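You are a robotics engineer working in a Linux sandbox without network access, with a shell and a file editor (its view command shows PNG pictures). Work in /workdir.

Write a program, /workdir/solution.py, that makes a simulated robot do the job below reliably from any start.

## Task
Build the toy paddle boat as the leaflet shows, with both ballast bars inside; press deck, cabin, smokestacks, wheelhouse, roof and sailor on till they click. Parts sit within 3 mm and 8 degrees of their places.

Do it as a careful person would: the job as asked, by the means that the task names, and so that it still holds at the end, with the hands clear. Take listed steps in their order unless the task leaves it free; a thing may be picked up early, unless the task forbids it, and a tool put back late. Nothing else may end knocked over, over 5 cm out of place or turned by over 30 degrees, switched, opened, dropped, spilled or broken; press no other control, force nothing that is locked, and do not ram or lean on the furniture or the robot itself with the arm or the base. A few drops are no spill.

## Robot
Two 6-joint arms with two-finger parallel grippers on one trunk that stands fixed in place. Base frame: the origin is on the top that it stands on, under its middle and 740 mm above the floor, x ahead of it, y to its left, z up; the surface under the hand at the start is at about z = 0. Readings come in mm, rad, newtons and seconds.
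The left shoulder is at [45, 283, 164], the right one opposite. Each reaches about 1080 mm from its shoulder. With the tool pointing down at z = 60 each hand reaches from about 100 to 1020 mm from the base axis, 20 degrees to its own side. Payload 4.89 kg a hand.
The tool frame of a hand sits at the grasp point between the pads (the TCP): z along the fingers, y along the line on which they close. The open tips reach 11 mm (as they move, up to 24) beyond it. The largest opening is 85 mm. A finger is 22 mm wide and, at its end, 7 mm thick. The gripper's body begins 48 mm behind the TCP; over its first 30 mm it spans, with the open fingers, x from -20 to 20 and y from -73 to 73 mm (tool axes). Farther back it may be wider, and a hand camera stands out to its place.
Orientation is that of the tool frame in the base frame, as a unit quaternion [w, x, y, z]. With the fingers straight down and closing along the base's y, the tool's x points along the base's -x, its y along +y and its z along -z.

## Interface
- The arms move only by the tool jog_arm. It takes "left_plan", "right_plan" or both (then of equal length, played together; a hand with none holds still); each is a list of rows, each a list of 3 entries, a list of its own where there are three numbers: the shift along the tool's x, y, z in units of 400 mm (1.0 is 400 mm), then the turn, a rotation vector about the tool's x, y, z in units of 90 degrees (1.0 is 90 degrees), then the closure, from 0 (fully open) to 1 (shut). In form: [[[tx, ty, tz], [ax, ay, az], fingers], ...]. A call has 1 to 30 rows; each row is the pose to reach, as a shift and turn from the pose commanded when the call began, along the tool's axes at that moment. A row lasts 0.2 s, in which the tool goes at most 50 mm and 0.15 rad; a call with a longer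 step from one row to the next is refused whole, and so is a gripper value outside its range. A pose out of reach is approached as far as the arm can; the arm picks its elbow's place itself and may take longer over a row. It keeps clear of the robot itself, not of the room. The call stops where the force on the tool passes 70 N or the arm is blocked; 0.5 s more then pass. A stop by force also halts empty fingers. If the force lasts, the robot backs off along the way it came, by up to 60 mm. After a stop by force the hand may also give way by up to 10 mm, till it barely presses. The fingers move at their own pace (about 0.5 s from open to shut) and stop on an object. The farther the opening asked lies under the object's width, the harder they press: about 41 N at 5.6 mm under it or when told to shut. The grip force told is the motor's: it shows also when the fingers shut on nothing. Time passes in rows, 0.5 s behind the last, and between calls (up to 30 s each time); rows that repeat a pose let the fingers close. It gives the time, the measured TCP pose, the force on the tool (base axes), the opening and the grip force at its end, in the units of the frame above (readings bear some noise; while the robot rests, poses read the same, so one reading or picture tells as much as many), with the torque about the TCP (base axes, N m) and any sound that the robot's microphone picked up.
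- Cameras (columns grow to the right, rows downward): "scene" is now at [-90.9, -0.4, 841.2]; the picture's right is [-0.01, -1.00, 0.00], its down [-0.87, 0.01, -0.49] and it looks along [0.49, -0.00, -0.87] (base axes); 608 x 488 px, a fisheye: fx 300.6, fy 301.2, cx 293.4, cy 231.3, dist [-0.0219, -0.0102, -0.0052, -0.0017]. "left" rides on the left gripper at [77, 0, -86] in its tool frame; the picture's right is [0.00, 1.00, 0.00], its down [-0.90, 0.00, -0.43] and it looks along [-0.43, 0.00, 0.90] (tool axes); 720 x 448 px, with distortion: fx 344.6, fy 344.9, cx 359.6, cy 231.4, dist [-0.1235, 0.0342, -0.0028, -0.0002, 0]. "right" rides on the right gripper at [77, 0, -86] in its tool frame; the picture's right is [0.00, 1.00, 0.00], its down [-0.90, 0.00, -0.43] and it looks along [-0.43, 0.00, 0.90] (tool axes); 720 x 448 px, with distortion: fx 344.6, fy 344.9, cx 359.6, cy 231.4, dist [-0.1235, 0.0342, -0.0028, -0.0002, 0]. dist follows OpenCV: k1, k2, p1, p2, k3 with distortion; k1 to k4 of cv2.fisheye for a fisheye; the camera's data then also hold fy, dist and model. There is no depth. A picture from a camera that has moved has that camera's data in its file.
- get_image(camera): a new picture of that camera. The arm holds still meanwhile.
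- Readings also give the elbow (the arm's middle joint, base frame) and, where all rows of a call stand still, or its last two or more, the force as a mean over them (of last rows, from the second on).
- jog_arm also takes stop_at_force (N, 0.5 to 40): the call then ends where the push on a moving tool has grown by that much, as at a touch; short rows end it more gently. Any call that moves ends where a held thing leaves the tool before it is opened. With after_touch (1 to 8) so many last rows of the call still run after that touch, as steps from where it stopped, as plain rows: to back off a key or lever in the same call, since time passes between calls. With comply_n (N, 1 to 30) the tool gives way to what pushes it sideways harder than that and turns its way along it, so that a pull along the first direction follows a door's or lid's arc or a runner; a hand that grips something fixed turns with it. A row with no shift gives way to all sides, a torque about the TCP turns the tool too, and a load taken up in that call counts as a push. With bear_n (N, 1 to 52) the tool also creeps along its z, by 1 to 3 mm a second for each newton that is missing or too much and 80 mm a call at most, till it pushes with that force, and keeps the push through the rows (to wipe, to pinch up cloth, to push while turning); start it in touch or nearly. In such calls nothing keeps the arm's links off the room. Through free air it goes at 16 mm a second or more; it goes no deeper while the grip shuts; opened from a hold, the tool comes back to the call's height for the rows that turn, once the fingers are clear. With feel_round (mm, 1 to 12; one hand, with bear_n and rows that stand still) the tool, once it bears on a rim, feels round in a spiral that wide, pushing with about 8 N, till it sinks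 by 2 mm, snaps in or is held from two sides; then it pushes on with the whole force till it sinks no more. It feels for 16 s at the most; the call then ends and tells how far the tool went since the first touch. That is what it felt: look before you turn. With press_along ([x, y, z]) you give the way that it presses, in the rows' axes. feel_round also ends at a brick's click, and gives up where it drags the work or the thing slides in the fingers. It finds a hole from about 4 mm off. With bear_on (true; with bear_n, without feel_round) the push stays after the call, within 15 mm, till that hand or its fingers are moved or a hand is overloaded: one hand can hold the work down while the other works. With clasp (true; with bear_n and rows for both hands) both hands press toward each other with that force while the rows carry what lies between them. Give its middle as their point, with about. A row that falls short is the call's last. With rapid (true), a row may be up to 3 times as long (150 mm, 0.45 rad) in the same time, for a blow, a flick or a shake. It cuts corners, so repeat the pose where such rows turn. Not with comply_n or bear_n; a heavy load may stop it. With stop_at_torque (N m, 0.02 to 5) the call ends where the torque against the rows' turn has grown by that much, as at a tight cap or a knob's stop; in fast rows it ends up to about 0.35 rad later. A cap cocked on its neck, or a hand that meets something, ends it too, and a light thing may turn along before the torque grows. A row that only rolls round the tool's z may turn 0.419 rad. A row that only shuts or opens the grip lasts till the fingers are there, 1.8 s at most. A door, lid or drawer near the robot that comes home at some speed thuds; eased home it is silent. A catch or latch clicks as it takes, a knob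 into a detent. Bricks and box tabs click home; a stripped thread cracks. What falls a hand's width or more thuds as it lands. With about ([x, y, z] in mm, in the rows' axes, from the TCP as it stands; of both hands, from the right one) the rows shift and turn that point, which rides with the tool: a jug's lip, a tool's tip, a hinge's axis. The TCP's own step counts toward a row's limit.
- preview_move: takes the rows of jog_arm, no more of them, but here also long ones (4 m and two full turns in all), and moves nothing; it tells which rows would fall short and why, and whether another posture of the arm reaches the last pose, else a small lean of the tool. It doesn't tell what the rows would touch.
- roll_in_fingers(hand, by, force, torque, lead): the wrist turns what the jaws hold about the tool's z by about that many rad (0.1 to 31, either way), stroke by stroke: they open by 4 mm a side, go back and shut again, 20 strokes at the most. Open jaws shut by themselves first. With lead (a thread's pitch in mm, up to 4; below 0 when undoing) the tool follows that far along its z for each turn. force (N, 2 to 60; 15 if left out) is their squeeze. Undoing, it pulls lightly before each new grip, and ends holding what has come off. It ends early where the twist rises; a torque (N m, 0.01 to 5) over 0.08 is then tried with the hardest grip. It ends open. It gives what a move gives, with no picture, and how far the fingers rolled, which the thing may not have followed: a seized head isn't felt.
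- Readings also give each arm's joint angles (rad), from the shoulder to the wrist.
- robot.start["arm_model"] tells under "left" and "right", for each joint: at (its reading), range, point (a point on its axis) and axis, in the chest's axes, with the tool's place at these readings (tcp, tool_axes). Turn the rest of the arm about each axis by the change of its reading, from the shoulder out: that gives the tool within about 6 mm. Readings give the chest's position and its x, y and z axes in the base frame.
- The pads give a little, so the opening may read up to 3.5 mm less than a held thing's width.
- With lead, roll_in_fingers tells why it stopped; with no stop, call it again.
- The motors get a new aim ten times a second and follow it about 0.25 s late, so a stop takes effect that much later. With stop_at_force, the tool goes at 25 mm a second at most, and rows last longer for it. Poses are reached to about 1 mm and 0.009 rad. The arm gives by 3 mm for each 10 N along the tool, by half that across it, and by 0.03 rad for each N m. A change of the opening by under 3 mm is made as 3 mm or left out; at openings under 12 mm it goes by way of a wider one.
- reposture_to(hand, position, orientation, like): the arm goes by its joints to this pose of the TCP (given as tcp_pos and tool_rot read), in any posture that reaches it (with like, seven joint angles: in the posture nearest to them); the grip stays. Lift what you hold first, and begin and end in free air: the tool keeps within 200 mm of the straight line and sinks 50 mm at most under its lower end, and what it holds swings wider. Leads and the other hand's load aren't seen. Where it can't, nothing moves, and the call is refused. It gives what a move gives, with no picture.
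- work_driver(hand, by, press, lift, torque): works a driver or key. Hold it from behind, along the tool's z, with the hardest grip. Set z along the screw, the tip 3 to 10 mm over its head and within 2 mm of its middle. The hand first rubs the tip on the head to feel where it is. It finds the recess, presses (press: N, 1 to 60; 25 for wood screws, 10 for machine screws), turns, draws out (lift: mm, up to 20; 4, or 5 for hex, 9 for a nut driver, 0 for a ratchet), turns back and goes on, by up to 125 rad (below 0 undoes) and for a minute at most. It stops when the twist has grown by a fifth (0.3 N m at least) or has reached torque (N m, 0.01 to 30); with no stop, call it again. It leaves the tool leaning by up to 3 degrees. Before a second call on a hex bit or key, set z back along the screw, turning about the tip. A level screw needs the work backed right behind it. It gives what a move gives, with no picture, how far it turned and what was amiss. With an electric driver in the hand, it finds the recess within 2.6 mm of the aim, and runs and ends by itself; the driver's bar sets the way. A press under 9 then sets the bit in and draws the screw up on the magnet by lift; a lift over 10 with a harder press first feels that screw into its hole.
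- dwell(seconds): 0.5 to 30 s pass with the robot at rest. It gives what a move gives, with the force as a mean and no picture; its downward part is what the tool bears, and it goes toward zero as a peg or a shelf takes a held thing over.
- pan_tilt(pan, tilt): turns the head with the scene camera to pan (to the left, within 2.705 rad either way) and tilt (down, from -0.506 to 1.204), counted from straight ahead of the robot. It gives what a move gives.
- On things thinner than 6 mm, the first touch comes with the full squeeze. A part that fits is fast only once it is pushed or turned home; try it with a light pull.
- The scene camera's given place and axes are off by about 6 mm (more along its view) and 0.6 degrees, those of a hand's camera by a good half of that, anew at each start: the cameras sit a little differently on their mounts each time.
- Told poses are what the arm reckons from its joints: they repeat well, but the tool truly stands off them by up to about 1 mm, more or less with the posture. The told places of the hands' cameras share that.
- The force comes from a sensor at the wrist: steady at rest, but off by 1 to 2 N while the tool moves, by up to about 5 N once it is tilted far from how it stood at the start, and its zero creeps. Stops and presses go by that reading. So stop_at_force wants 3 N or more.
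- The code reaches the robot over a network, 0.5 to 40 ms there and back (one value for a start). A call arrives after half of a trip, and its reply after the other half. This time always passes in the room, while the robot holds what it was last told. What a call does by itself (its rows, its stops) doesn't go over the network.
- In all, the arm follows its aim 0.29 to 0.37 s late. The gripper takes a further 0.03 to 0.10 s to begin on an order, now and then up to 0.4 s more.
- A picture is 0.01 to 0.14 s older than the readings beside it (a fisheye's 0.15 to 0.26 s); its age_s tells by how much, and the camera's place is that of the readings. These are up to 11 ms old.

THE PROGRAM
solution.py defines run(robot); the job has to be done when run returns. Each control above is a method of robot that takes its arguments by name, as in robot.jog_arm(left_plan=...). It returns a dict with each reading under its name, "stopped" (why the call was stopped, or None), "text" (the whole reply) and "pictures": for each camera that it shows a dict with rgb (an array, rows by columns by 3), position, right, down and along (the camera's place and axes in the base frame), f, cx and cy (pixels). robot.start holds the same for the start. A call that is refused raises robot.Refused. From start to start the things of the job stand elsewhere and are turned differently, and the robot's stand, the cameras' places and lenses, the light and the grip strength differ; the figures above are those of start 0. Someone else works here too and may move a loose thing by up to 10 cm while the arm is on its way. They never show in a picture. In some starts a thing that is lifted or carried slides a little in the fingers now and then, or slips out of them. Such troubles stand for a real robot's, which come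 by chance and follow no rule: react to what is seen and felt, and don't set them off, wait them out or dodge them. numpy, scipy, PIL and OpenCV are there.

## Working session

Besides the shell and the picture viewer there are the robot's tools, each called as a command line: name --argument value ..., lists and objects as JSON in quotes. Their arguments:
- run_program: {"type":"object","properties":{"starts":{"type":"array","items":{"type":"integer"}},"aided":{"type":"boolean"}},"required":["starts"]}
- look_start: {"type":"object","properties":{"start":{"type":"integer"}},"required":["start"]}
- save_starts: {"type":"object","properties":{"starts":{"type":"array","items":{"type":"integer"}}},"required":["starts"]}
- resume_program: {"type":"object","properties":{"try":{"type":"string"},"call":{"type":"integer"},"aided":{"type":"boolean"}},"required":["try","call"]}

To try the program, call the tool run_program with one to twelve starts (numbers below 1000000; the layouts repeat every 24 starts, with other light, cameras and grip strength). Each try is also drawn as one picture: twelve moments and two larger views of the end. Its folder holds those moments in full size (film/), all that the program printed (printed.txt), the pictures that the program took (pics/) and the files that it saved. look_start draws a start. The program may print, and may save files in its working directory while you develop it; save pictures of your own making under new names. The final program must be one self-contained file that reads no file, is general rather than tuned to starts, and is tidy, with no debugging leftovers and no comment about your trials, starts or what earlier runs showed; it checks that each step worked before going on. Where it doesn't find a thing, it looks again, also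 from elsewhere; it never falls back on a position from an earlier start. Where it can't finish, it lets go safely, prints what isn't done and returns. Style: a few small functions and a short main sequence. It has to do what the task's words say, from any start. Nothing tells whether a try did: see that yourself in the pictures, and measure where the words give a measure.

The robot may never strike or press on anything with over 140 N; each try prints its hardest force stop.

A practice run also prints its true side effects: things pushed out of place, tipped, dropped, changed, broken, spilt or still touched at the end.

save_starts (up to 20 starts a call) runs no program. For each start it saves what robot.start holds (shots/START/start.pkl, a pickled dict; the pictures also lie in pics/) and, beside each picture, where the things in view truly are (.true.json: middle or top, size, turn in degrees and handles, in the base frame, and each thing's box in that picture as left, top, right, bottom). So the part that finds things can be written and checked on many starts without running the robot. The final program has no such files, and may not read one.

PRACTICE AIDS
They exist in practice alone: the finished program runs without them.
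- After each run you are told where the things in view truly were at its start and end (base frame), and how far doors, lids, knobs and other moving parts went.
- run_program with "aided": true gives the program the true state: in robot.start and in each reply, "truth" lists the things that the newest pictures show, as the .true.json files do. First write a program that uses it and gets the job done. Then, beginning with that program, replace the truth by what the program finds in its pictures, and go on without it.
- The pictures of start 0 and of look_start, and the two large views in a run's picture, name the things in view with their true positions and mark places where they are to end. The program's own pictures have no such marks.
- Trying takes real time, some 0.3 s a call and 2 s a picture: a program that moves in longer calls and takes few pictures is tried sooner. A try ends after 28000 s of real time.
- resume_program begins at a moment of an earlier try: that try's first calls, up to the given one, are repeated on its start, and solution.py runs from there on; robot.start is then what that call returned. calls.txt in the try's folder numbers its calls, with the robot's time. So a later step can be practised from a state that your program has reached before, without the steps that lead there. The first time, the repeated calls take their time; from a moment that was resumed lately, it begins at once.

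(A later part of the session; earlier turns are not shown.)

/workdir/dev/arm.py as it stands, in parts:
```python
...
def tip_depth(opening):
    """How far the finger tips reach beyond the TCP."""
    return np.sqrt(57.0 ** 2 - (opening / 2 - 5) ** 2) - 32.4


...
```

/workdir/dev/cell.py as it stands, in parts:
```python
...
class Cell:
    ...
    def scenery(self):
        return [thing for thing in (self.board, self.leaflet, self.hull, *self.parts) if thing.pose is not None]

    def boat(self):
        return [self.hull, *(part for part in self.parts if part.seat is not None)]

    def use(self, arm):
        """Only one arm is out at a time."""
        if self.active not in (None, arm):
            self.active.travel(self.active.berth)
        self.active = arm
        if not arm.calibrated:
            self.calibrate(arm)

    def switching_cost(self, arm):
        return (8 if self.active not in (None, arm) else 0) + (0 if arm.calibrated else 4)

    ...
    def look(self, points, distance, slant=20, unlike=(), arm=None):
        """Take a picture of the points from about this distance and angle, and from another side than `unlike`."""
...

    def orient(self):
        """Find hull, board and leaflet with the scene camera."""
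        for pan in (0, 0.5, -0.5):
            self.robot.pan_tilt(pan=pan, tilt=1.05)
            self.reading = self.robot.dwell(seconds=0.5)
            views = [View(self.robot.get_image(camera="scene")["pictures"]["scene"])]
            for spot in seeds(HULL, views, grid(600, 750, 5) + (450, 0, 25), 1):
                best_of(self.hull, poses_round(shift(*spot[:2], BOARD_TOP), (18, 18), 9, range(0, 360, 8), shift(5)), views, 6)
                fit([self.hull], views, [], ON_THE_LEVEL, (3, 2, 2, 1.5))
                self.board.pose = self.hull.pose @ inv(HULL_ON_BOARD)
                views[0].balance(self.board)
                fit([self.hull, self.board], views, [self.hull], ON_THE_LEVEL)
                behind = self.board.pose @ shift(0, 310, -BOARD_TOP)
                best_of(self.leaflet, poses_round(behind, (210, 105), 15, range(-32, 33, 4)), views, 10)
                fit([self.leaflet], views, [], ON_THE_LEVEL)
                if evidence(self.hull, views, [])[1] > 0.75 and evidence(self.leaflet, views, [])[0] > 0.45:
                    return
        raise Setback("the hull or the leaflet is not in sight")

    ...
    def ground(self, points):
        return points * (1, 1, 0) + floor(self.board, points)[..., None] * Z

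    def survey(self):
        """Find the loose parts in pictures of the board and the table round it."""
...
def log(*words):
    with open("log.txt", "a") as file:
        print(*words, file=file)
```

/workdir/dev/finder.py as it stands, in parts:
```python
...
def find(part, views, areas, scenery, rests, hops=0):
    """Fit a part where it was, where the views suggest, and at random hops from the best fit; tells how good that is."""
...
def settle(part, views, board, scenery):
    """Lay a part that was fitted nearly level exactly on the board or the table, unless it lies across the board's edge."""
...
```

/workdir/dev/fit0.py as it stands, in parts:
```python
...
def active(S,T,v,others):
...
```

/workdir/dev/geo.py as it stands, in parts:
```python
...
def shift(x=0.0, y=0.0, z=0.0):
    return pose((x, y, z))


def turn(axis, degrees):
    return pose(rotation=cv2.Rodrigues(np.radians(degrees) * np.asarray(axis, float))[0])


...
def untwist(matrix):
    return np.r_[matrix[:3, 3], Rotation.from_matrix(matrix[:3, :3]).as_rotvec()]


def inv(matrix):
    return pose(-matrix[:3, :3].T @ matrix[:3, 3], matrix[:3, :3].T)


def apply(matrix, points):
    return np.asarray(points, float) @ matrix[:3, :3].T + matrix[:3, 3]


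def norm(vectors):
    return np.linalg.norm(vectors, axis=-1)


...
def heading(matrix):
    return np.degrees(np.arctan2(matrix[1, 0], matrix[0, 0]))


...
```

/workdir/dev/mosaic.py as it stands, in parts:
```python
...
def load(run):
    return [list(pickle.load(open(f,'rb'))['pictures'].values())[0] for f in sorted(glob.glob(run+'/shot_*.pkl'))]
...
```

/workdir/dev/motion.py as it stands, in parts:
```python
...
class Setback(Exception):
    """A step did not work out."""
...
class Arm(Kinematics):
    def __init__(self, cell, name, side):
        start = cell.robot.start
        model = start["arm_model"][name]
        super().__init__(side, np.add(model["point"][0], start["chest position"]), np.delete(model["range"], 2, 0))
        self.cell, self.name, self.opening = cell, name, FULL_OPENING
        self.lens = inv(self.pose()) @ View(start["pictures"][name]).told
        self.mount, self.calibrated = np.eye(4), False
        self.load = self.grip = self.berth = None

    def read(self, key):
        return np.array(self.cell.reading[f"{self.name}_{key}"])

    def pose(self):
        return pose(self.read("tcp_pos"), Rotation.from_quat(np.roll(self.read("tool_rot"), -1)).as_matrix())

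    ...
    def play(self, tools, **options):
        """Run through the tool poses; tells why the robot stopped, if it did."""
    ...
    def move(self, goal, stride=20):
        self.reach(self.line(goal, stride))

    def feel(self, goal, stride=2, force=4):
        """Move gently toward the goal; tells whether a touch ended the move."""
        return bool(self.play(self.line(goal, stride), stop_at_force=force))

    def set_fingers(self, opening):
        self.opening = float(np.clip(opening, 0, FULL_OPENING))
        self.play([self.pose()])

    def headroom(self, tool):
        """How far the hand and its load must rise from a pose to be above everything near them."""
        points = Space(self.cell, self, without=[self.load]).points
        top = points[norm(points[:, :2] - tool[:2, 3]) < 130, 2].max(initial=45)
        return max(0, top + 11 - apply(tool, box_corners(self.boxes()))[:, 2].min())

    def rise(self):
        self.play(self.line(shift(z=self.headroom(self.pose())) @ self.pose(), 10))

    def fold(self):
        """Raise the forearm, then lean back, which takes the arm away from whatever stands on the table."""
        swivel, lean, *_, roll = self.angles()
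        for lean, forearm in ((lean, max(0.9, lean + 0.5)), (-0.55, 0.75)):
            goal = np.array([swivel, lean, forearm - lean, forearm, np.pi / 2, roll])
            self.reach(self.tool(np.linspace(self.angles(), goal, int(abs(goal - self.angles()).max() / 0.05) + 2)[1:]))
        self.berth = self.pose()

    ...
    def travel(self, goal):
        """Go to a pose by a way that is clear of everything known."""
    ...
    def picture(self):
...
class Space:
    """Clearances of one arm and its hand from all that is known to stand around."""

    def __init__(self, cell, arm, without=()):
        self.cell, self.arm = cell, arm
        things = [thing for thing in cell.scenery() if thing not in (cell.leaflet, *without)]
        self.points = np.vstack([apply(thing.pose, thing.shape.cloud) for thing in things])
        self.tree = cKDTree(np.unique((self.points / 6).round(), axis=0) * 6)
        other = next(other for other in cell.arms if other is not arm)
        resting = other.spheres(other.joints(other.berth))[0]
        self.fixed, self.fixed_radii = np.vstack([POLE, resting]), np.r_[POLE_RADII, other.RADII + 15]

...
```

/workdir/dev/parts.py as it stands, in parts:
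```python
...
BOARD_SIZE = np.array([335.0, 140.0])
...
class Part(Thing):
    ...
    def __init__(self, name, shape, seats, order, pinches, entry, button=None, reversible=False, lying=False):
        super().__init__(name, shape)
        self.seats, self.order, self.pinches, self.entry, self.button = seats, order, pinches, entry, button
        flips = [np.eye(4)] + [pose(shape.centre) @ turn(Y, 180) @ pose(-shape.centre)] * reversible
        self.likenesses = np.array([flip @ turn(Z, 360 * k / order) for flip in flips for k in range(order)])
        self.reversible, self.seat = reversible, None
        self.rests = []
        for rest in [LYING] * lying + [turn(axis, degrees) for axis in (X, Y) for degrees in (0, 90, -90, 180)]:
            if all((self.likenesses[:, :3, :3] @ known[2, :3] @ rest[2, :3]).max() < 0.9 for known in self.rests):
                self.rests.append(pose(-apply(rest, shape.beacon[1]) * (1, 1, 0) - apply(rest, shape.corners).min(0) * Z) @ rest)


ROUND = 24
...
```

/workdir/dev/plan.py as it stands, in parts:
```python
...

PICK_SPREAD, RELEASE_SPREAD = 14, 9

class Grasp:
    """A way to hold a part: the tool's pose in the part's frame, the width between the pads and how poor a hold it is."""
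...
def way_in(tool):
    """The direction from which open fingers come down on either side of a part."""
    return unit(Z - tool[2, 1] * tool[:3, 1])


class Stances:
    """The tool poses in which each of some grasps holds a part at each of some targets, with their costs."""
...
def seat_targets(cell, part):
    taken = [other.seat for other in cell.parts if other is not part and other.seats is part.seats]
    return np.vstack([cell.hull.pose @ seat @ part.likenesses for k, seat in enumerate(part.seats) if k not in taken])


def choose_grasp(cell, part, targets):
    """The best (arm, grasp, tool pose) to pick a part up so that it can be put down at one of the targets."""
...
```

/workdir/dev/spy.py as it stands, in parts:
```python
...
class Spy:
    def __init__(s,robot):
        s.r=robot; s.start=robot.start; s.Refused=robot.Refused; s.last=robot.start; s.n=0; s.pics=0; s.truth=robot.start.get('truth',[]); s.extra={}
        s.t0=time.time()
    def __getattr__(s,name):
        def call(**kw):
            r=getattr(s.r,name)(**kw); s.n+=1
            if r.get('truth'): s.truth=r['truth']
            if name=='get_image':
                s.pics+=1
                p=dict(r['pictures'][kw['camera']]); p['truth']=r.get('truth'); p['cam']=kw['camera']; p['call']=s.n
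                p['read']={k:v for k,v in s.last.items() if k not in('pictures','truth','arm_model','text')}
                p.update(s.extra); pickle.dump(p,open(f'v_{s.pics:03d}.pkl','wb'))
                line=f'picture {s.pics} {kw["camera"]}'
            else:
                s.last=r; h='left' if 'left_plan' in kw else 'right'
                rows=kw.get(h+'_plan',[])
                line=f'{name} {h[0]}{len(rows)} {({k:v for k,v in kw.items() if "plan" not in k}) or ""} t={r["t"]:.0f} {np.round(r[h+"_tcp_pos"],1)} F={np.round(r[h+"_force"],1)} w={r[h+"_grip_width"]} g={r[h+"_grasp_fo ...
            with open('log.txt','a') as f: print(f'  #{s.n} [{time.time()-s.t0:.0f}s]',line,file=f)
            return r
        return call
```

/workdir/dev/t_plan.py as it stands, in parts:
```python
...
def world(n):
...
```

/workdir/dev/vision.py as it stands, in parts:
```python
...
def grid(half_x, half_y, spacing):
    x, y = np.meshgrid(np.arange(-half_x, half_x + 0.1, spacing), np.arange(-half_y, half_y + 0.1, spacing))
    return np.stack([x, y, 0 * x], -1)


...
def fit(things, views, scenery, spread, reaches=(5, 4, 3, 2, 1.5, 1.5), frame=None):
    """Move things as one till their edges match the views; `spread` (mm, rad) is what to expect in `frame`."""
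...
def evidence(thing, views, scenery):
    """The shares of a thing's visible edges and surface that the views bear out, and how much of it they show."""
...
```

```bash
cd /workdir/dev; cat >> plan.py <<'EOF'


def free_spots(cell, part, count=3):
    """Spots on the board with room round them, near the boat."""
    size = part.shape.radius
    spots = apply(cell.board.pose, grid(*BOARD_SIZE - min(size, 45) - 15, 10).reshape(-1, 3))
    things = [thing for thing in cell.scenery() if thing is not part]
    room = cKDTree(np.vstack([apply(thing.pose, thing.shape.cloud)[:, :2] for thing in things])).query(spots[:, :2])[0] - size
    chosen = []
    for k in np.argsort(0.1 * norm(spots - cell.hull.centre()) - np.minimum(room, 50)):
        if len(chosen) < count and room[k] > -0.1 * size and all(norm(spots[k] - spot) > 120 for spot in chosen):
            chosen.append(spots[k])
    return chosen


def resting_places(cell, part):
    """Poses in which a part can be laid down on the board."""
    places = []
    for rest in part.rests:
        corners, centre = apply(rest, part.shape.corners), apply(rest, part.shape.centre)
        if norm(corners[corners[:, 2] < 0.5, :2] - centre[:2]).max() > 0.3 * centre[2]:
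            yaws = [0] if part.order == ROUND and abs(rest[2, 2]) > 0.9 else range(0, 360, 60)
            places += [pose(spot) @ turn(Z, yaw) @ shift(*-centre[:2]) @ rest for spot in free_spots(cell, part) for yaw in yaws]
    return places


def plan_transfer(cell, part):
    """How to pick a part up and the poses to bring it to: its seats, or a resting place from which to reach them."""
    seats, start = seat_targets(cell, part), part.pose
    direct, pick = choose_grasp(cell, part, seats)
    best = direct, (pick, seats)
    if direct > DETOUR_WORTH:
        for place in resting_places(cell, part):
            cost, pick = choose_grasp(cell, part, place @ part.likenesses)
            if cost < best[0]:
                part.pose = place
                onward = min(choose_grasp(cell, part, seats)[0], 200)
                best, part.pose = min(best, (cost + onward, (pick, place @ part.likenesses)), key=first), start
    log("plan", part.name, round(direct, 1), round(best[0], 1))
    if np.isinf(best[0]):
        raise Setback(f"no hand can take the {part.name}")
    return best[1]
EOF
sed -i 's/^PICK_SPREAD, RELEASE_SPREAD = 14, 9/PICK_SPREAD, RELEASE_SPREAD = 14, 9\nDETOUR_WORTH = 40/' plan.py
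python - <<'EOF'
s=open('motion.py').read()
s=s.replace("def __init__(self, cell, arm, without=()):","def __init__(self, cell, arm, without=(), above=-np.inf):")
s=s.replace('''        self.tree = cKDTree(np.unique((self.points / 6).round(), axis=0) * 6)
''','''        self.tree, self.points = cKDTree(self.points[::5]), self.points[self.points[:, 2] > above]
''')
open('motion.py','w').write(s)
s=open('cell.py').read()
s=s.replace('''    def orient(self):''','''    def look_twice(self, centre, size, distance, slant):
        points = centre + grid(size, size, size / 2)
        view = self.look(points, distance, slant)
        return [view, self.look(points, distance, slant, [view], self.active)]

    def track_boat(self, views):
        """Fit the boat anew: it is light and shifts when touched."""
        before = self.hull.pose
        fit(self.boat(), views, self.scenery(), (3, 3, 0.01, 1e-4, 1e-4, 0.03), (6, 4, 3, 2, 1.5, 1.5))
        log("  boat", untwist(inv(before) @ self.hull.pose)[[0, 1, 5]] * [1, 1, 57], np.array(evidence(self.hull, views, self.scenery())), self.robot.check(self.hull))

    def orient(self):''')
open('cell.py','w').write(s)
s=open('parts.py').read()
s=s.replace("self.reversible, self.seat = reversible, None","self.reversible, self.seat, self.clicked = reversible, None, False")
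open('parts.py','w').write(s)
EOF
cat > job.py <<'EOF'
from plan import *

# ---------------------------------------------------------------- the steps

FOUND = 0.33
NUDGES = [np.eye(4)] + [pose(1.4 * turn(Z, way)[:3, 0]) for way in (0, 180, 60, 240, 120, 300)]


def examine(cell, part):
    """Measure a part's pose in two close pictures; tells how well it fits them."""
    size, top = part.shape.radius, apply(part.pose, part.shape.corners)[:, 2].max()
    views = cell.look_twice(np.r_[part.centre()[:2], top - 2], min(size, 60), 160 + size, 28)
    if norm(part.centre() - cell.hull.centre()) < 120:
        cell.track_boat(views)
    area = cell.ground(part.centre() + grid(40 + 2 * size, 40 + 2 * size, 2))
    rating = find(part, views, [area], cell.scenery(), part.rests[:1], hops=14)
    if rating > FOUND and seat_of(cell, part) is None:
        settle(part, views, cell.board, cell.scenery())
    log("examine", part.name, round(rating, 2), cell.robot.check(part))
    return rating


def locate(cell, part):
    """Find a part where it was, near there, or anywhere."""
    if part.pose is not None:
        last = cell.ground(part.centre())
        if examine(cell, part) > FOUND:
            return
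        part.pose = None
        views = cell.look_twice(last, 110, 340, 20)
        area = cell.ground(last + grid(220, 220, 2.5))
        rating = find(part, views, [area], cell.scenery(), part.rests, hops=10)
        log("search", part.name, round(rating, 2), cell.robot.check(part))
        if rating > 0.2 and examine(cell, part) > FOUND:
            return
    part.pose = None
    cell.survey()
    if part.pose is None or examine(cell, part) < FOUND:
        part.pose = None
        raise Setback(f"the {part.name} is not to be found")


def seat_of(cell, part):
    """The number of the seat that a part is in, if any."""
    for k, seat in enumerate(part.seats):
        errors = inv(cell.hull.pose @ seat) @ part.pose @ part.likenesses
        if norm(apply(errors[0], part.shape.centre) - part.shape.centre) < 2.4 and \
                ((errors[:, 2, 2] > np.cos(np.radians(6))) & (errors[:, 0, 0] > np.cos(np.radians(10)))).any():
            return k


def pick(cell, part, arm, width, tool):
    cell.use(arm)
    grip, arm.opening = inv(tool) @ part.pose, min(FULL_OPENING, width + PICK_SPREAD)
    arm.travel(pose(50 * way_in(tool)) @ tool)
    view = arm.picture()
    _, paint, shown = evidence(part, [view], cell.scenery())
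    log("hover", part.name, np.array(evidence(part, [view], cell.scenery())), cell.robot.check(part))
    if shown > 0.3 and paint < 0.4:
        raise Setback(f"the {part.name} has been moved")
    arm.feel(tool, stride=3)
    short = (inv(arm.pose()) @ tool)[:3, 3]
    if norm(short) > 2.5:
        raise Setback(f"the fingers met something on their way to the {part.name}")
    arm.set_fingers(width - 7)
    log("closed", short, arm.read("grip_width"))
    if not -4 < arm.read("grip_width") - width < 2.5:
        arm.set_fingers(width + PICK_SPREAD)
        raise Setback(f"the fingers did not get the {part.name}")
    arm.load, arm.grip, arm.width = part, pose(short * (1, 0, 1)) @ grip, width
    if arm.feel(shift(z=part.entry + 3) @ arm.pose(), stride=3, force=12):
        raise Setback(f"the {part.name} did not come up")


def check_grip(cell, arm):
    """Measure how the load sits between the fingers, and where the boat is, in one picture."""
    part, view = arm.load, arm.picture()
    part.pose = arm.pose() @ arm.grip
    before = evidence(part, [view], cell.scenery())
    fit([part], [view], cell.scenery(), (1, 0.2, 1, 0.005, 0.05, 0.005), (8, 6, 4, 3, 2, 2), arm.pose() @ shift(z=tip_depth(arm.width) - 5))
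    slide = untwist(shift(z=5 - tip_depth(arm.width)) @ inv(arm.pose()) @ part.pose @ inv(arm.grip) @ shift(z=tip_depth(arm.width) - 5))
    log("grip", part.name, slide * [1, 1, 1, 57, 57, 57], np.array(before), np.array(evidence(part, [view], cell.scenery())), cell.robot.check(part))
    arm.grip = inv(arm.pose()) @ part.pose
    return view


def place(cell, arm, targets):
    """Put the load down at the best of the targets and let go."""
    part, anchor = arm.load, cell.hull.pose
    for low in (False, True):
        cost, tool = Stances(Space(cell, arm, without=[part]), [Grasp(inv(arm.grip), arm.width)], targets, RELEASE_SPREAD).best(0)
        if np.isinf(cost):
            raise Setback(f"the {part.name} can't be put down as it is held")
        target = tool @ arm.grip
        seated = target[2, 3] > cell.hull.pose[2, 3] and norm(apply(target, part.shape.centre) - cell.hull.centre()) < 150
        if not low:
            arm.travel(shift(z=arm.headroom(tool)) @ tool)
        else:
            arm.move(shift(z=arm.headroom(tool)) @ tool)
            if arm.feel(shift(z=part.entry + 5) @ tool, stride=3):
                raise Setback(f"the {part.name} met something on its way down")
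        view = check_grip(cell, arm)
        if seated:
            cell.track_boat([view])
        change, anchor = cell.hull.pose @ inv(anchor), cell.hull.pose
        targets, target = change @ targets, change @ target
    tool, clicks = target @ inv(arm.grip), cell.clicks
    for nudge in NUDGES:
        arm.move(nudge @ shift(z=part.entry + 4) @ tool, stride=3)
        arm.feel(nudge @ shift(z=0.3 if part.button else 0.8) @ tool, stride=1)
        proud = arm.pose()[2, 3] - tool[2, 3]
        log("down", round(proud, 1), cell.robot.check(part))
        if proud < (3 if part.button else 2.2):
            part.clicked = cell.clicks > clicks
            return arm.release(RELEASE_SPREAD)
        arm.move(shift(z=part.entry + 4 - proud) @ arm.pose(), stride=3)
    raise Setback(f"the {part.name} does not go into its place")


def press(cell, part):
    """Press on a part with the shut fingers till it clicks."""
    button, options = apply(cell.hull.pose @ part.seats[seat_of(cell, part)], part.button), []
    targets = np.array([pose(button) @ turn(Z, heading(cell.hull.pose) + yaw) for yaw in range(0, 360, 30)])
    for arm in cell.arms:
        cost, tool = Stances(Space(cell, arm, above=button[2] + 3), [Grasp(DOWN @ shift(z=-tip_depth(0)), 0)], targets, 0).best(0)
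        options.append((cost + cell.switching_cost(arm), arm, tool))
    cost, arm, tool = min(options, key=first)
    if np.isinf(cost):
        raise Setback(f"no hand can press the {part.name}")
    cell.use(arm)
    arm.opening, clicks = 0, cell.clicks
    arm.travel(shift(z=arm.headroom(tool)) @ tool)
    if arm.feel(shift(z=7) @ tool, stride=3):
        raise Setback(f"the {part.name} stands too high to be pressed")
    arm.feel(shift(z=-2) @ tool, stride=1)
    log("touch", round(arm.pose()[2, 3] - tool[2, 3], 1))
    if arm.pose()[2, 3] - tool[2, 3] > 4:
        raise Setback(f"the {part.name} stands too high to be pressed")
    for force in (12, 18, 25, 32, 39, 46, 52):
        if cell.clicks == clicks:
            arm.play([arm.pose()] * 4, bear_n=force)
    part.clicked = cell.clicks > clicks
    log("pressed", part.name, part.clicked, force)
    arm.rise()


def recover(cell):
    """Get the hand clear and empty after a setback."""
    arm = cell.active
    if arm.load and arm.read("grip_width") < arm.width - 4.5:
        arm.load = None
    arm.rise()
    if arm.load:
        places = np.vstack([place @ arm.load.likenesses for place in resting_places(cell, arm.load)])
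        place(cell, arm, places)


def install(cell, part):
    """Bring a part into its place, whatever state it is in; tells whether that worked."""
    cell.restlessness, failed = 0, False
    for _ in range(14):
        try:
            if failed:
                recover(cell)
            failed = False
            if not part.clicked:
                locate(cell, part)
            seat = seat_of(cell, part)
            if seat is None:
                grasp, targets = plan_transfer(cell, part)
                pick(cell, part, *grasp)
                place(cell, cell.active, targets)
            elif part.button and not part.clicked:
                press(cell, part)
            else:
                part.seat, part.pose = seat, cell.hull.pose @ part.seats[seat]
                return True
        except Setback as setback:
            print(f"Setback with the {part.name}: {setback}.")
            log("SETBACK", setback)
            cell.restlessness, failed = cell.restlessness + 2, True
    return False


def run(robot):
    cell = Cell(robot)
    for arm in cell.arms:
        arm.fold()
    cell.orient()
    cell.survey()
    for part in cell.parts:
        if not install(cell, part):
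            print(f"Not done: the {part.name} and all after it.")
            break
    cell.active.travel(cell.active.berth)
EOF
python - <<'EOF'
s=open('motion.py').read()
s=s.replace('''    def fold(self):''','''    def release(self, spread):
        self.load = None
        self.set_fingers(self.width + spread)
        self.rise()

    def fold(self):''')
s=s.replace("self.load = self.grip = self.berth = None","self.load = self.grip = self.width = self.berth = None")
open('motion.py','w').write(s)
s=open('spy.py').read()
s=s.replace('''    def __getattr__(s,name):''','''    KEY={'ballast bar':'bar','paddle wheel':'paddle wheel','deck':'deck','cabin':'cabin','smokestack':'smokestack','wheelhouse':'boat wheelhouse','roof':'roof','life ring':'ring','sailor':'sailor','mast':'mast','hull':'hull'}
    def check(s,part):
        if part.pose is None: return 'nopose'
        c=part.centre(); T=[t for t in s.truth if s.KEY[part.name] in t['name']]
        if not T: return f'at {np.round(c,1)}'
        t=min(T,key=lambda t:np.linalg.norm(c-t['centre']))
        n=getattr(part,'order',1); dy=(np.degrees(np.arctan2(part.pose[1,0],part.pose[0,0]))-t['yaw']+180/n)%(360/n)-180/n
        return f'ERR {np.round(c-t["centre"],1)}'+(f' yaw {dy:.1f}' if n<5 and 'bar' not in part.name else '')
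    def __getattr__(s,name):''')
s=s.replace("pickle.dump(p,open(f'v_{s.pics:03d}.pkl','wb'))","p['world']=s.world() ; pickle.dump(p,open(f'v_{s.pics:03d}.pkl','wb'))")
s=s.replace("        s.t0=time.time()\n","        s.t0=time.time(); s.cell=None\n    def world(s):\n        c=s.cell\n        return c and dict(poses=[t.pose for t in (c.board,c.leaflet,c.hull,*c.parts)],seats=[p.seat for p in c.parts],mounts={a.name:a.mount for a in c.arms},load=[c.parts.index(a.load) for a in c.arms if a.load])\n")
s=s.replace("            if r.get('truth'): s.truth=r['truth']","            if r.get('truth') and name=='get_image': s.truth=r['truth']")
s=s.replace("            with open('log.txt','a') as f: print(f'  #","            with open('log.txt','a') as f: print(f'    #")
open('spy.py','w').write(s)
EOF
cat > /workdir/solution.py <<'EOF'
import os,sys
os.environ['OMP_NUM_THREADS']=os.environ['OPENBLAS_NUM_THREADS']='1'
sys.path.insert(0,'/workdir/dev')
import job,numpy as np
from spy import Spy
np.set_printoptions(precision=2, suppress=True, linewidth=200)
def run(robot):
    spy=Spy(robot); init=job.Cell.__init__
    def hook(self,r): init(self,r); spy.cell=self
    job.Cell.__init__=hook
    job.run(spy)
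EOF
cp /workdir/solution.py /workdir/dev/devsolution.py; python -c "import job"
```

```text
(no output)
```

run_program --starts '[19]' --aided true

```text
start 19: the program ran to its end; ended at 1726 s after 981 calls; force stops 0; side effects: pb deck is still touched; picture: runs/013_start19/film.png
truly, at the start (base frame, mm): steel ballast bar middle [680.0, -189.0, 16.0], turned 117.0 degrees; steel ballast bar middle [658.0, -251.0, 16.0], turned -13.0 degrees; paddle wheel middle [660.0, -380.0, 28.0], turned 90.0 degrees; toy life ring middle [632.0, -104.0, 14.0], turned -164.0 degrees; boat mast middle [685.0, -65.0, 42.0], turned 90.0 degrees; boat deck middle [515.0, -329.0, 22.0], turned 90.0 degrees; boat cabin middle [515.0, 203.0, 27.0], turned -56.0 degrees; boat smokestack middle [678.0, 36.0, 17.0], turned -63.0 degrees; boat smokestack middle [692.0, 192.0, 17.0], turned -143.0 degrees; boat wheelhouse middle [569.0, 72.0, 25.0], turned 16.0 degrees; wheelhouse roof middle [681.0, 243.0, 10.0], turned -20.0 degrees; toy sailor middle [634.0, -59.0, 18.0], turned 170.0 degrees; paddle boat hull middle [560.0, -89.0, 25.0], turned 90.0 degrees; paddle boat leaflet middle [282.0, -119.0, 133.0], turned 85.0 degrees; paddle boat work board middle [600.0, -110.0, 13.0], turned 90.0 degrees
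truly, at the end (base frame, mm): steel ballast bar middle [560.0, -115.0, 20.0], turned 90.0 degrees; steel ballast bar middle [560.0, -56.0, 20.0], turned 90.0 degrees; paddle wheel middle [563.0, -188.0, 33.0], turned 90.0 degrees; toy life ring middle [632.0, -104.0, 14.0], turned -164.0 degrees; boat mast middle [685.0, -65.0, 42.0], turned 90.0 degrees; boat deck middle [176.0, -271.0, 550.0], turned -180.0 degrees; boat cabin middle [515.0, 203.0, 27.0], turned -56.0 degrees; boat smokestack middle [677.0, 35.0, 17.0], turned -116.0 degrees; boat smokestack middle [690.0, 192.0, 17.0], turned 177.0 degrees; boat wheelhouse middle [569.0, 72.0, 25.0], turned 16.0 degrees; wheelhouse roof middle [681.0, 243.0, 10.0], turned -19.0 degrees; toy sailor middle [633.0, -60.0, 18.0], turned -111.0 degrees
Setback with the ballast bar: the ballast bar can't be put down as it is held.
Setback with the ballast bar: the fingers did not get the ballast bar.
Setback with the ballast bar: the fingers did not get the ballast bar.
Setback with the ballast bar: the fingers did not get the ballast bar.
Setback with the deck: the deck does not go into its place.
Setback with the deck: the deck does not go into its place.
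Setback with the deck: the deck does not go into its place.
Setback with the deck: the deck does not go into its place.
Setback with the deck: the deck does not go into its place.
Setback with the deck: the deck does not go into its place.
Setback with the deck: the deck does not go into its place.
Setback with the deck: the deck does not go into its place.
Setback with the deck: the deck does not go into its place.
Setback with the deck: the deck does not go into its place.
Setback with the deck: the deck does not go into its place.
Setback with the deck: the deck does not go into its place.
Setback with the deck: the deck does not go into its place.
Setback with the deck: the deck does not go into its place.
Not done: the deck and all after it.
```

```bash
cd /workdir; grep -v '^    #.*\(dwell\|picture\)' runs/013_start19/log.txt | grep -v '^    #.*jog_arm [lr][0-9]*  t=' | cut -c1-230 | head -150
```

```text
    #5 [10s] pan_tilt r0 {'pan': 0, 'tilt': 1.05} t=15 [ 189.9 -270.9  571.9] F=[ 0.  -0.3 -0.7] w=85.2 g=0.0 
right view [555.92 -69.02   9.72] [0.77 1.   0.92]
  rms [0.02]
right calib [ 0.18 -0.29  0.59  0.27  0.76  0.29] [555.83 -68.76   9.  ] 89.91
right view [563.97 -66.54   9.07] [0.75 0.99 0.94]
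  rms [0.13 0.1 ]
right calib [ 1.84  2.26  1.87 -3.13  2.33  0.38] [559.69 -66.49   9.  ] 89.9
right view [559.78 -66.4    8.98] [0.77 1.   0.93]
  rms [0.15 0.17 0.15]
right calib [ 1.25  1.28  1.67 -6.98  4.53 -0.19] [559.81 -66.39   9.  ] 90.08
right view [559.62 -66.26   9.29] [0.79 0.99 0.96]
  rms [0.19 0.18 0.13 0.18]
right calib [ 1.06  1.41  1.78 -6.52  5.22 -0.74] [559.74 -66.31   9.  ] 90.14
survey deck 0.3 ERR [  0.7 -54.2  -0.2] yaw -179.2
survey cabin 0.53 ERR [-0.   0.1  0. ] yaw 0.5
survey paddle wheel 0.7 ERR [ 0.9 -0.4 -0.4]
survey wheelhouse 0.79 ERR [ 0.5  0.5 -2.3] yaw -0.3
survey roof 0.87 ERR [ 0.7 -0.1 -4.8] yaw 1.2
survey mast 0.84 ERR [ 0.8 -0.  -0.2]
survey sailor 0.9 ERR [ 0.3  0.6 -1.7]
survey smokestack 0.99 ERR [ 0.6  0.7 -1.2]
survey smokestack 0.97 ERR [ 0.5  0.3 -0.6]
survey life ring 0.74 ERR [ 0.9 -0.  -1.4]
survey ballast bar 0.98 ERR [ 0.5 -0.8 -1.8]
survey ballast bar 0.81 ERR [ 0.7  0.2 -1.1]
examine ballast bar 0.68 ERR [-0.8 -0.6 -0.2]
plan ballast bar 16.0 16.0
hover ballast bar [0.47 0.97 1.  ] ERR [-0.8 -0.6 -0.2]
    #43 [95s] jog_arm r17 {'stop_at_force': 4} t=107 [ 658.8 -249.    39.9] F=[-0.5  0.9 -0.1] w=27.5 g=0.1 
closed [ 0.25  0.45 -0.29] 14.5
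    #45 [98s] jog_arm r2 {'stop_at_force': 12} t=109 [ 658.7 -249.    45.9] F=[-0.4  0.  -0.7] w=14.5 g=25.2 
grip ballast bar [-1.27 -0.4   1.66 -0.25 -2.29 -0.03] [0.69 0.8  0.98] [0.68 0.82 0.98] ERR [ 0.1  2.1 -2. ]
  boat [-0.09 -0.16  0.02] [0.77 1.   0.63] ERR [-0.   1.3 -0.2] yaw 0.2
    #51 [112s] jog_arm r23 {'stop_at_force': 4} t=122 [560.  -56.6  53.8] F=[-0.5  0.4 -0.5] w=14.5 g=25.4 
grip ballast bar [-1.9   0.15  2.55 -0.29 -1.77  0.76] [0.69 0.84 0.98] [0.85 0.85 0.98] ERR [ 0.3  3.4 -4.7]
  boat [ 0.22  0.44 -0.1 ] [0.62 1.   0.61] ERR [-0.5  1.5 -0.1] yaw 0.1
    #55 [117s] jog_arm r7 {'stop_at_force': 4} t=126 [558.6 -56.9  49.6] F=[ 0.  -0.2 -1.2] w=14.5 g=25.2 
down 1.0 ERR [-0.9  2.4 -9. ]
  boat [-0.1  -0.15  0.01] [0.66 0.99 0.85] ERR [-0.4  0.4 -0.1] yaw 0.1
examine ballast bar 0.87 ERR [-1.8 -0.1  0.5]
plan ballast bar 14.5 14.5
hover ballast bar [0.3  0.91 1.  ] ERR [-1.8 -0.1  0.5]
    #67 [136s] jog_arm r17 {'stop_at_force': 4} t=149 [563.4 -63.5  46.4] F=[ 0.4 -0.1  0.1] w=28.4 g=0.1 
closed [ 0.37 -0.45 -0.7 ] 14.8
    #69 [140s] jog_arm r2 {'stop_at_force': 12} t=151 [563.7 -63.7  52.7] F=[ 0.3  0.2 -0.2] w=14.8 g=24.5 
grip ballast bar [ 1.93 -0.51 -2.27 -0.06  4.21  1.49] [0.35 0.83 1.  ] [0.48 0.82 0.97] ERR [-1.6  2.9  2.4]
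  boat [0.15 0.74 0.22] [0.81 1.   0.47] ERR [-0.   1.6 -0.1] yaw 0.3
SETBACK the ballast bar can't be put down as it is held
grip ballast bar [ 0.67 -0.36  0.17 -0.04  2.15  1.39] [0.47 0.79 0.97] [0.54 0.81 0.96] ERR [-1.6  3.5  3.1]
    #79 [155s] jog_arm r15 {'stop_at_force': 4} t=163 [504.   42.9  45.2] F=[-0.4 -0.2 -0.6] w=14.8 g=24.4 
grip ballast bar [-1.72 -0.12  1.45 -0.14 -4.07  0.74] [0.32 0.85 0.96] [0.57 0.84 0.96] ERR [-1.8  1.7  0.4]
    #83 [161s] jog_arm r7 {'stop_at_force': 4} t=167 [504.3  43.2  42.5] F=[ 0.2 -0.1 -1.1] w=14.8 g=23.8 stopped in row 7 (right hand): the force on the tool changed by as much as was asked; the commanded pose now lies on the row
down 3.2 ERR [-1.8  3.8 -1.8]
    #86 [168s] jog_arm r7 {'stop_at_force': 4} t=172 [505.3  42.9  41.3] F=[0.5 0.1 0.1] w=14.8 g=23.8 stopped in row 7 (right hand): the force on the tool changed by as much as was asked; the commanded pose now lies on the row's 
down 2.0 ERR [-0.8  3.5 -3. ]
examine ballast bar 0.73 ERR [-2.   0.6 -0.5]
plan ballast bar 13.3 13.3
hover ballast bar [0.36 0.87 1.  ] ERR [-2.   0.6 -0.5]
    #98 [187s] jog_arm r17 {'stop_at_force': 4} t=194 [509.2  50.9  39.6] F=[ 0.2  0.  -0.2] w=27.5 g=0.1 
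closed [ 0.02  0.13 -0.1 ] 14.5
    #100 [190s] jog_arm r3 {'stop_at_force': 12} t=196 [509.2  50.7  45.3] F=[-0.1  0.3 -1.1] w=14.5 g=25.0 
grip ballast bar [ 0.19 -0.03 -2.4   0.24  4.18 -0.14] [0.51 0.75 0.98] [0.67 0.75 0.98] ERR [-0.8 -0.6  1.7]
  boat [-0.19 -0.22 -0.01] [0.79 1.   0.44] ERR [ 0.2  1.4 -0.1] yaw 0.3
    #106 [205s] jog_arm r23 {'stop_at_force': 4} t=207 [558.6 -57.1  50. ] F=[-0.1  0.4 -0.7] w=14.5 g=25.1 
grip ballast bar [-2.03 -0.01  2.89  0.14 -2.32  0.28] [0.42 0.86 0.98] [0.61 0.86 0.99] ERR [-1.5  1.4 -0.6]
  boat [ 0.53 -0.43 -0.14] [0.56 1.   0.59] ERR [ 0.6  1.9 -0.1] yaw 0.1
    #110 [212s] jog_arm r7 {'stop_at_force': 4} t=212 [559.8 -58.3  48.6] F=[-0.7  0.  -0.3] w=14.5 g=24.8 stopped in row 7 (right hand): the force on the tool changed by as much as was asked; the commanded pose now lies on the ro
down 3.7 ERR [-0.3 -1.1 -2.3]
    #113 [217s] jog_arm r7 {'stop_at_force': 4} t=215 [561.5 -58.2  49. ] F=[ 0.8  0.2 -0.4] w=14.5 g=25.7 stopped in row 6 (right hand): the force on the tool changed by as much as was asked; the commanded pose now lies on the ro
down 4.1 ERR [ 1.4 -0.8 -1.9]
    #116 [222s] jog_arm r6 {'stop_at_force': 4} t=218 [558.4 -58.4  46.6] F=[-0.9  0.3  0.4] w=14.5 g=25.1 
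down 1.7 ERR [-1.7 -1.  -4.3]
  boat [-0.51  0.37  0.08] [0.69 0.99 0.85] ERR [-0.8  1.4 -0.1] yaw 0.2
examine ballast bar 0.91 ERR [-2.4  0.3  0.4]
plan ballast bar 14.8 14.8
hover ballast bar [0.5  0.89 1.  ] ERR [-2.4  0.3  0.4]
    #128 [241s] jog_arm r17 {'stop_at_force': 4} t=241 [563.6 -56.2  46.4] F=[ 0.2 -0.1  0.5] w=27.5 g=0.0 
closed [-0.46  0.41  0.08] 5.3
SETBACK the fingers did not get the ballast bar
  boat [-0.05  0.17  0.31] [0.71 0.96 0.83] ERR [-0.8  0.4 -0.1] yaw 0.5
examine ballast bar 0.79 ERR [ 0.2  0.2 -2. ]
examine ballast bar 0.71 ERR [-1.9  0.5  0.6]
plan ballast bar 19.7 19.7
hover ballast bar [0.6  0.84 1.  ] ERR [-1.9  0.5  0.6]
    #147 [277s] jog_arm r17 {'stop_at_force': 4} t=280 [ 681.6 -186.5   41.7] F=[0.4 0.2 0.2] w=27.5 g=0.1 
closed [-0.63 -0.06  0.81] 7.1
SETBACK the fingers did not get the ballast bar
examine ballast bar 0.82 ERR [-0.5  0.2  0. ]
plan ballast bar 17.9 17.9
hover ballast bar [0.39 0.91 1.  ] ERR [-0.5  0.2  0. ]
    #160 [295s] jog_arm r17 {'stop_at_force': 4} t=305 [ 716.8 -123.9   41. ] F=[ 0.   0.  -0.1] w=28.4 g=0.1 
closed [-0.24  0.13  0.44] 13.9
    #162 [298s] jog_arm r2 {'stop_at_force': 12} t=307 [ 716.5 -124.2   46.7] F=[ 0.   0.2 -1.3] w=13.9 g=20.8 
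grip ballast bar [-0.58  0.16  1.36  0.09  0.44  0.36] [0.62 0.69 0.96] [0.99 0.71 0.96] ERR [-0.3  0.7 -0.8]
  boat [0.1  0.03 0.02] [0.8  1.   0.45] ERR [-0.9  0.5 -0.1] yaw 0.6
    #168 [309s] jog_arm r21 {'stop_at_force': 4} t=318 [ 559.6 -117.    54.2] F=[-0.3 -0.4 -0.4] w=13.9 g=19.7 
grip ballast bar [-1.24  0.45  1.6  -0.05 -1.34 -0.76] [0.83 0.8  0.96] [0.83 0.83 0.94] ERR [-1.2  2.4 -2.6]
  boat [ 0.2  -0.13 -0.11] [0.7  0.99 0.29] ERR [-0.8  0.7 -0.1] yaw 0.4
    #172 [315s] jog_arm r7 {'stop_at_force': 4} t=322 [ 560.7 -117.7   50.1] F=[-1.   0.3  1. ] w=13.9 g=20.7 
down 2.1 ERR [-0.   1.2 -6.9]
  boat [-0.24 -0.15  0.06] [0.69 0.96 0.78] ERR [-0.6  0.4 -0.1] yaw 0.5
examine ballast bar 0.88 ERR [-1.   0.4 -0.1]
plan ballast bar 15.9 15.9
hover ballast bar [0.51 0.87 1.  ] ERR [-1.   0.4 -0.1]
    #184 [337s] jog_arm r17 {'stop_at_force': 4} t=346 [ 562.9 -115.1   45.7] F=[0.5 0.5 0.6] w=28.1 g=0.0 
closed [-0.39 -0.34 -0.31] 4.4
SETBACK the fingers did not get the ballast bar
  boat [ 0.12  0.18 -0.03] [0.71 0.95 0.81] ERR [-0.8  0.5 -0.1] yaw 0.5
examine ballast bar 0.83 ERR [-1.1  0.7 -0.6]
examine paddle wheel 0.72 ERR [ 0.1  0.1 -0.2]
plan paddle wheel 11.0 11.0
hover paddle wheel [0.44 0.85 0.95] ERR [ 0.1  0.1 -0.2]
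    #204 [376s] jog_arm r17 {'stop_at_force': 4} t=388 [ 660.3 -368.1   59.9] F=[ 0.  -0.4  0.1] w=54.1 g=0.1 
closed [-0.   -0.23 -0.13] 40.0
    #206 [381s] jog_arm r5 {'stop_at_force': 12} t=391 [ 660.3 -367.8   73. ] F=[ 0.2 -0.6 -0.6] w=40.0 g=18.2 
grip paddle wheel [ 0.15 -0.61 -0.05 -0.88  0.84 -0.25] [0.23 0.63 0.71] [0.41 0.65 0.71] ERR [-0.7  0.9 -0.1]
  boat [-0.12  0.54  0.05] [0.65 0.99 0.33] ERR [-1.3  0.4 -0.1] yaw 0.5
    #213 [392s] jog_arm r10 {'stop_at_force': 4} t=400 [ 560.6 -185.2   81.4] F=[0.3 0.  0.1] w=40.0 g=18.2 
grip paddle wheel [-0.82  0.18 -0.37  0.3   1.38 -0.55] [0.33 0.48 0.71] [0.42 0.51 0.72] ERR [-0.5  0.1 -0.2]
  boat [-0.15 -0.14 -0.06] [0.63 1.   0.36] ERR [-1.2  0.3 -0.1] yaw 0.5
    #217 [400s] jog_arm r14 {'stop_at_force': 4} t=405 [ 560.3 -183.9   67.1] F=[ 0.   0.1 -0.5] w=40.0 g=19.3 
down 0.5 ERR [ -0.3   0.6 -14.5]
  boat [-0.02 -0.24  0.06] [0.65 0.98 0.72] ERR [-0.9  0.2 -0.1] yaw 0.5
examine paddle wheel 0.73 ERR [ 0.3  0.7 -0. ]
examine deck 0.71 ERR [ 0.1  0.3 -0.5] yaw 0.1
plan deck 1.2 1.2
hover deck [0.48 0.98 0.45] ERR [ 0.1  0.3 -0.5] yaw 0.1
    #235 [435s] jog_arm r17 {'stop_at_force': 4} t=442 [ 515.2 -341.6   43.4] F=[-0.4 -0.2 -0.2] w=43.5 g=0.1 
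closed [-0.08 -0.08 -0.36] 29.9
    #237 [439s] jog_arm r3 {'stop_at_force': 12} t=445 [ 515.  -341.7   51.8] F=[ 0.1  0.2 -1.3] w=29.9 g=24.4 
grip deck [-0.16 -0.38  0.09 -0.33 -0.02 -0.22] [0.49 0.77 0.34] [0.74 0.77 0.33] ERR [-1.1  0.1 -0.4] yaw 0.1
  boat [0. 0. 0.] [0. 0. 0.] ERR [-0.9  0.2 -0.1] yaw 0.5
    #243 [452s] jog_arm r14 {'stop_at_force': 4} t=455 [559.6 -78.4  80.4] F=[0.1 0.2 0. ] w=29.9 g=24.2 
grip deck [ 0.34  0.01 -0.06  0.   -0.07  0.03] [0.62 0.84 0.34] [0.73 0.84 0.34] ERR [-0.8  0.7  0.5] yaw 0.0
  boat [ 4.56 -0.5  -0.19] [0.91 0.   0.  ] ERR [-0.5  4.8 -0.1] yaw 0.3
    #247 [459s] jog_arm r9 {'stop_at_force': 4} t=459 [560.1 -73.3  75.8] F=[0.8 0.2 0. ] w=29.9 g=24.0 stopped in row 7 (right hand): the force on the tool changed by as much as was asked; the commanded pose now lies on the row's
down 5.3 ERR [-0.6  5.9 -4.2] yaw 0.5
    #250 [465s] jog_arm r9 {'stop_at_force': 4} t=463 [561.4 -74.2  75.4] F=[-0.3  0.4  0.2] w=29.9 g=24.0 stopped in row 8 (right hand): the force on the tool changed by as much as was asked; the commanded pose now lies on the ro
down 4.9 ERR [ 0.9  5.  -4.6] yaw 0.4
    #253 [469s] jog_arm r9 {'stop_at_force': 4} t=467 [558.2 -73.9  75.2] F=[-0.2 -0.3  1.1] w=29.9 g=24.7 stopped in row 8 (right hand): the force on the tool changed by as much as was asked; the commanded pose now lies on the ro
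down 4.7 ERR [-2.4  5.3 -4.8] yaw 0.4
    #256 [475s] jog_arm r10 {'stop_at_force': 4} t=471 [561.  -72.7  75.8] F=[-0.2 -0.4  0.4] w=29.9 g=24.5 stopped in row 8 (right hand): the force on the tool changed by as much as was asked; the commanded pose now lies on the r
down 5.3 ERR [ 0.3  6.5 -4.2] yaw 0.4
    #259 [480s] jog_arm r9 {'stop_at_force': 4} t=475 [559.2 -74.6  75. ] F=[-0.6 -0.1  0.6] w=29.9 g=24.3 stopped in row 8 (right hand): the force on the tool changed by as much as was asked; the commanded pose now lies on the ro
down 4.5 ERR [-1.3  4.6 -4.9] yaw 0.4
    #262 [485s] jog_arm r9 {'stop_at_force': 4} t=479 [559.1 -73.5  74.3] F=[ 0.7 -0.1  0. ] w=29.9 g=24.1 stopped in row 9 (right hand): the force on the tool changed by as much as was asked; the commanded pose now lies on the ro
down 3.8 ERR [-1.4  5.8 -5.6] yaw 0.4
    #265 [490s] jog_arm r9 {'stop_at_force': 4} t=483 [560.6 -75.3  75.1] F=[ 0.  -0.1  0.2] w=29.9 g=23.9 stopped in row 8 (right hand): the force on the tool changed by as much as was asked; the commanded pose now lies on the ro
down 4.6 ERR [-0.   3.9 -4.9] yaw 0.4
SETBACK the deck does not go into its place
```

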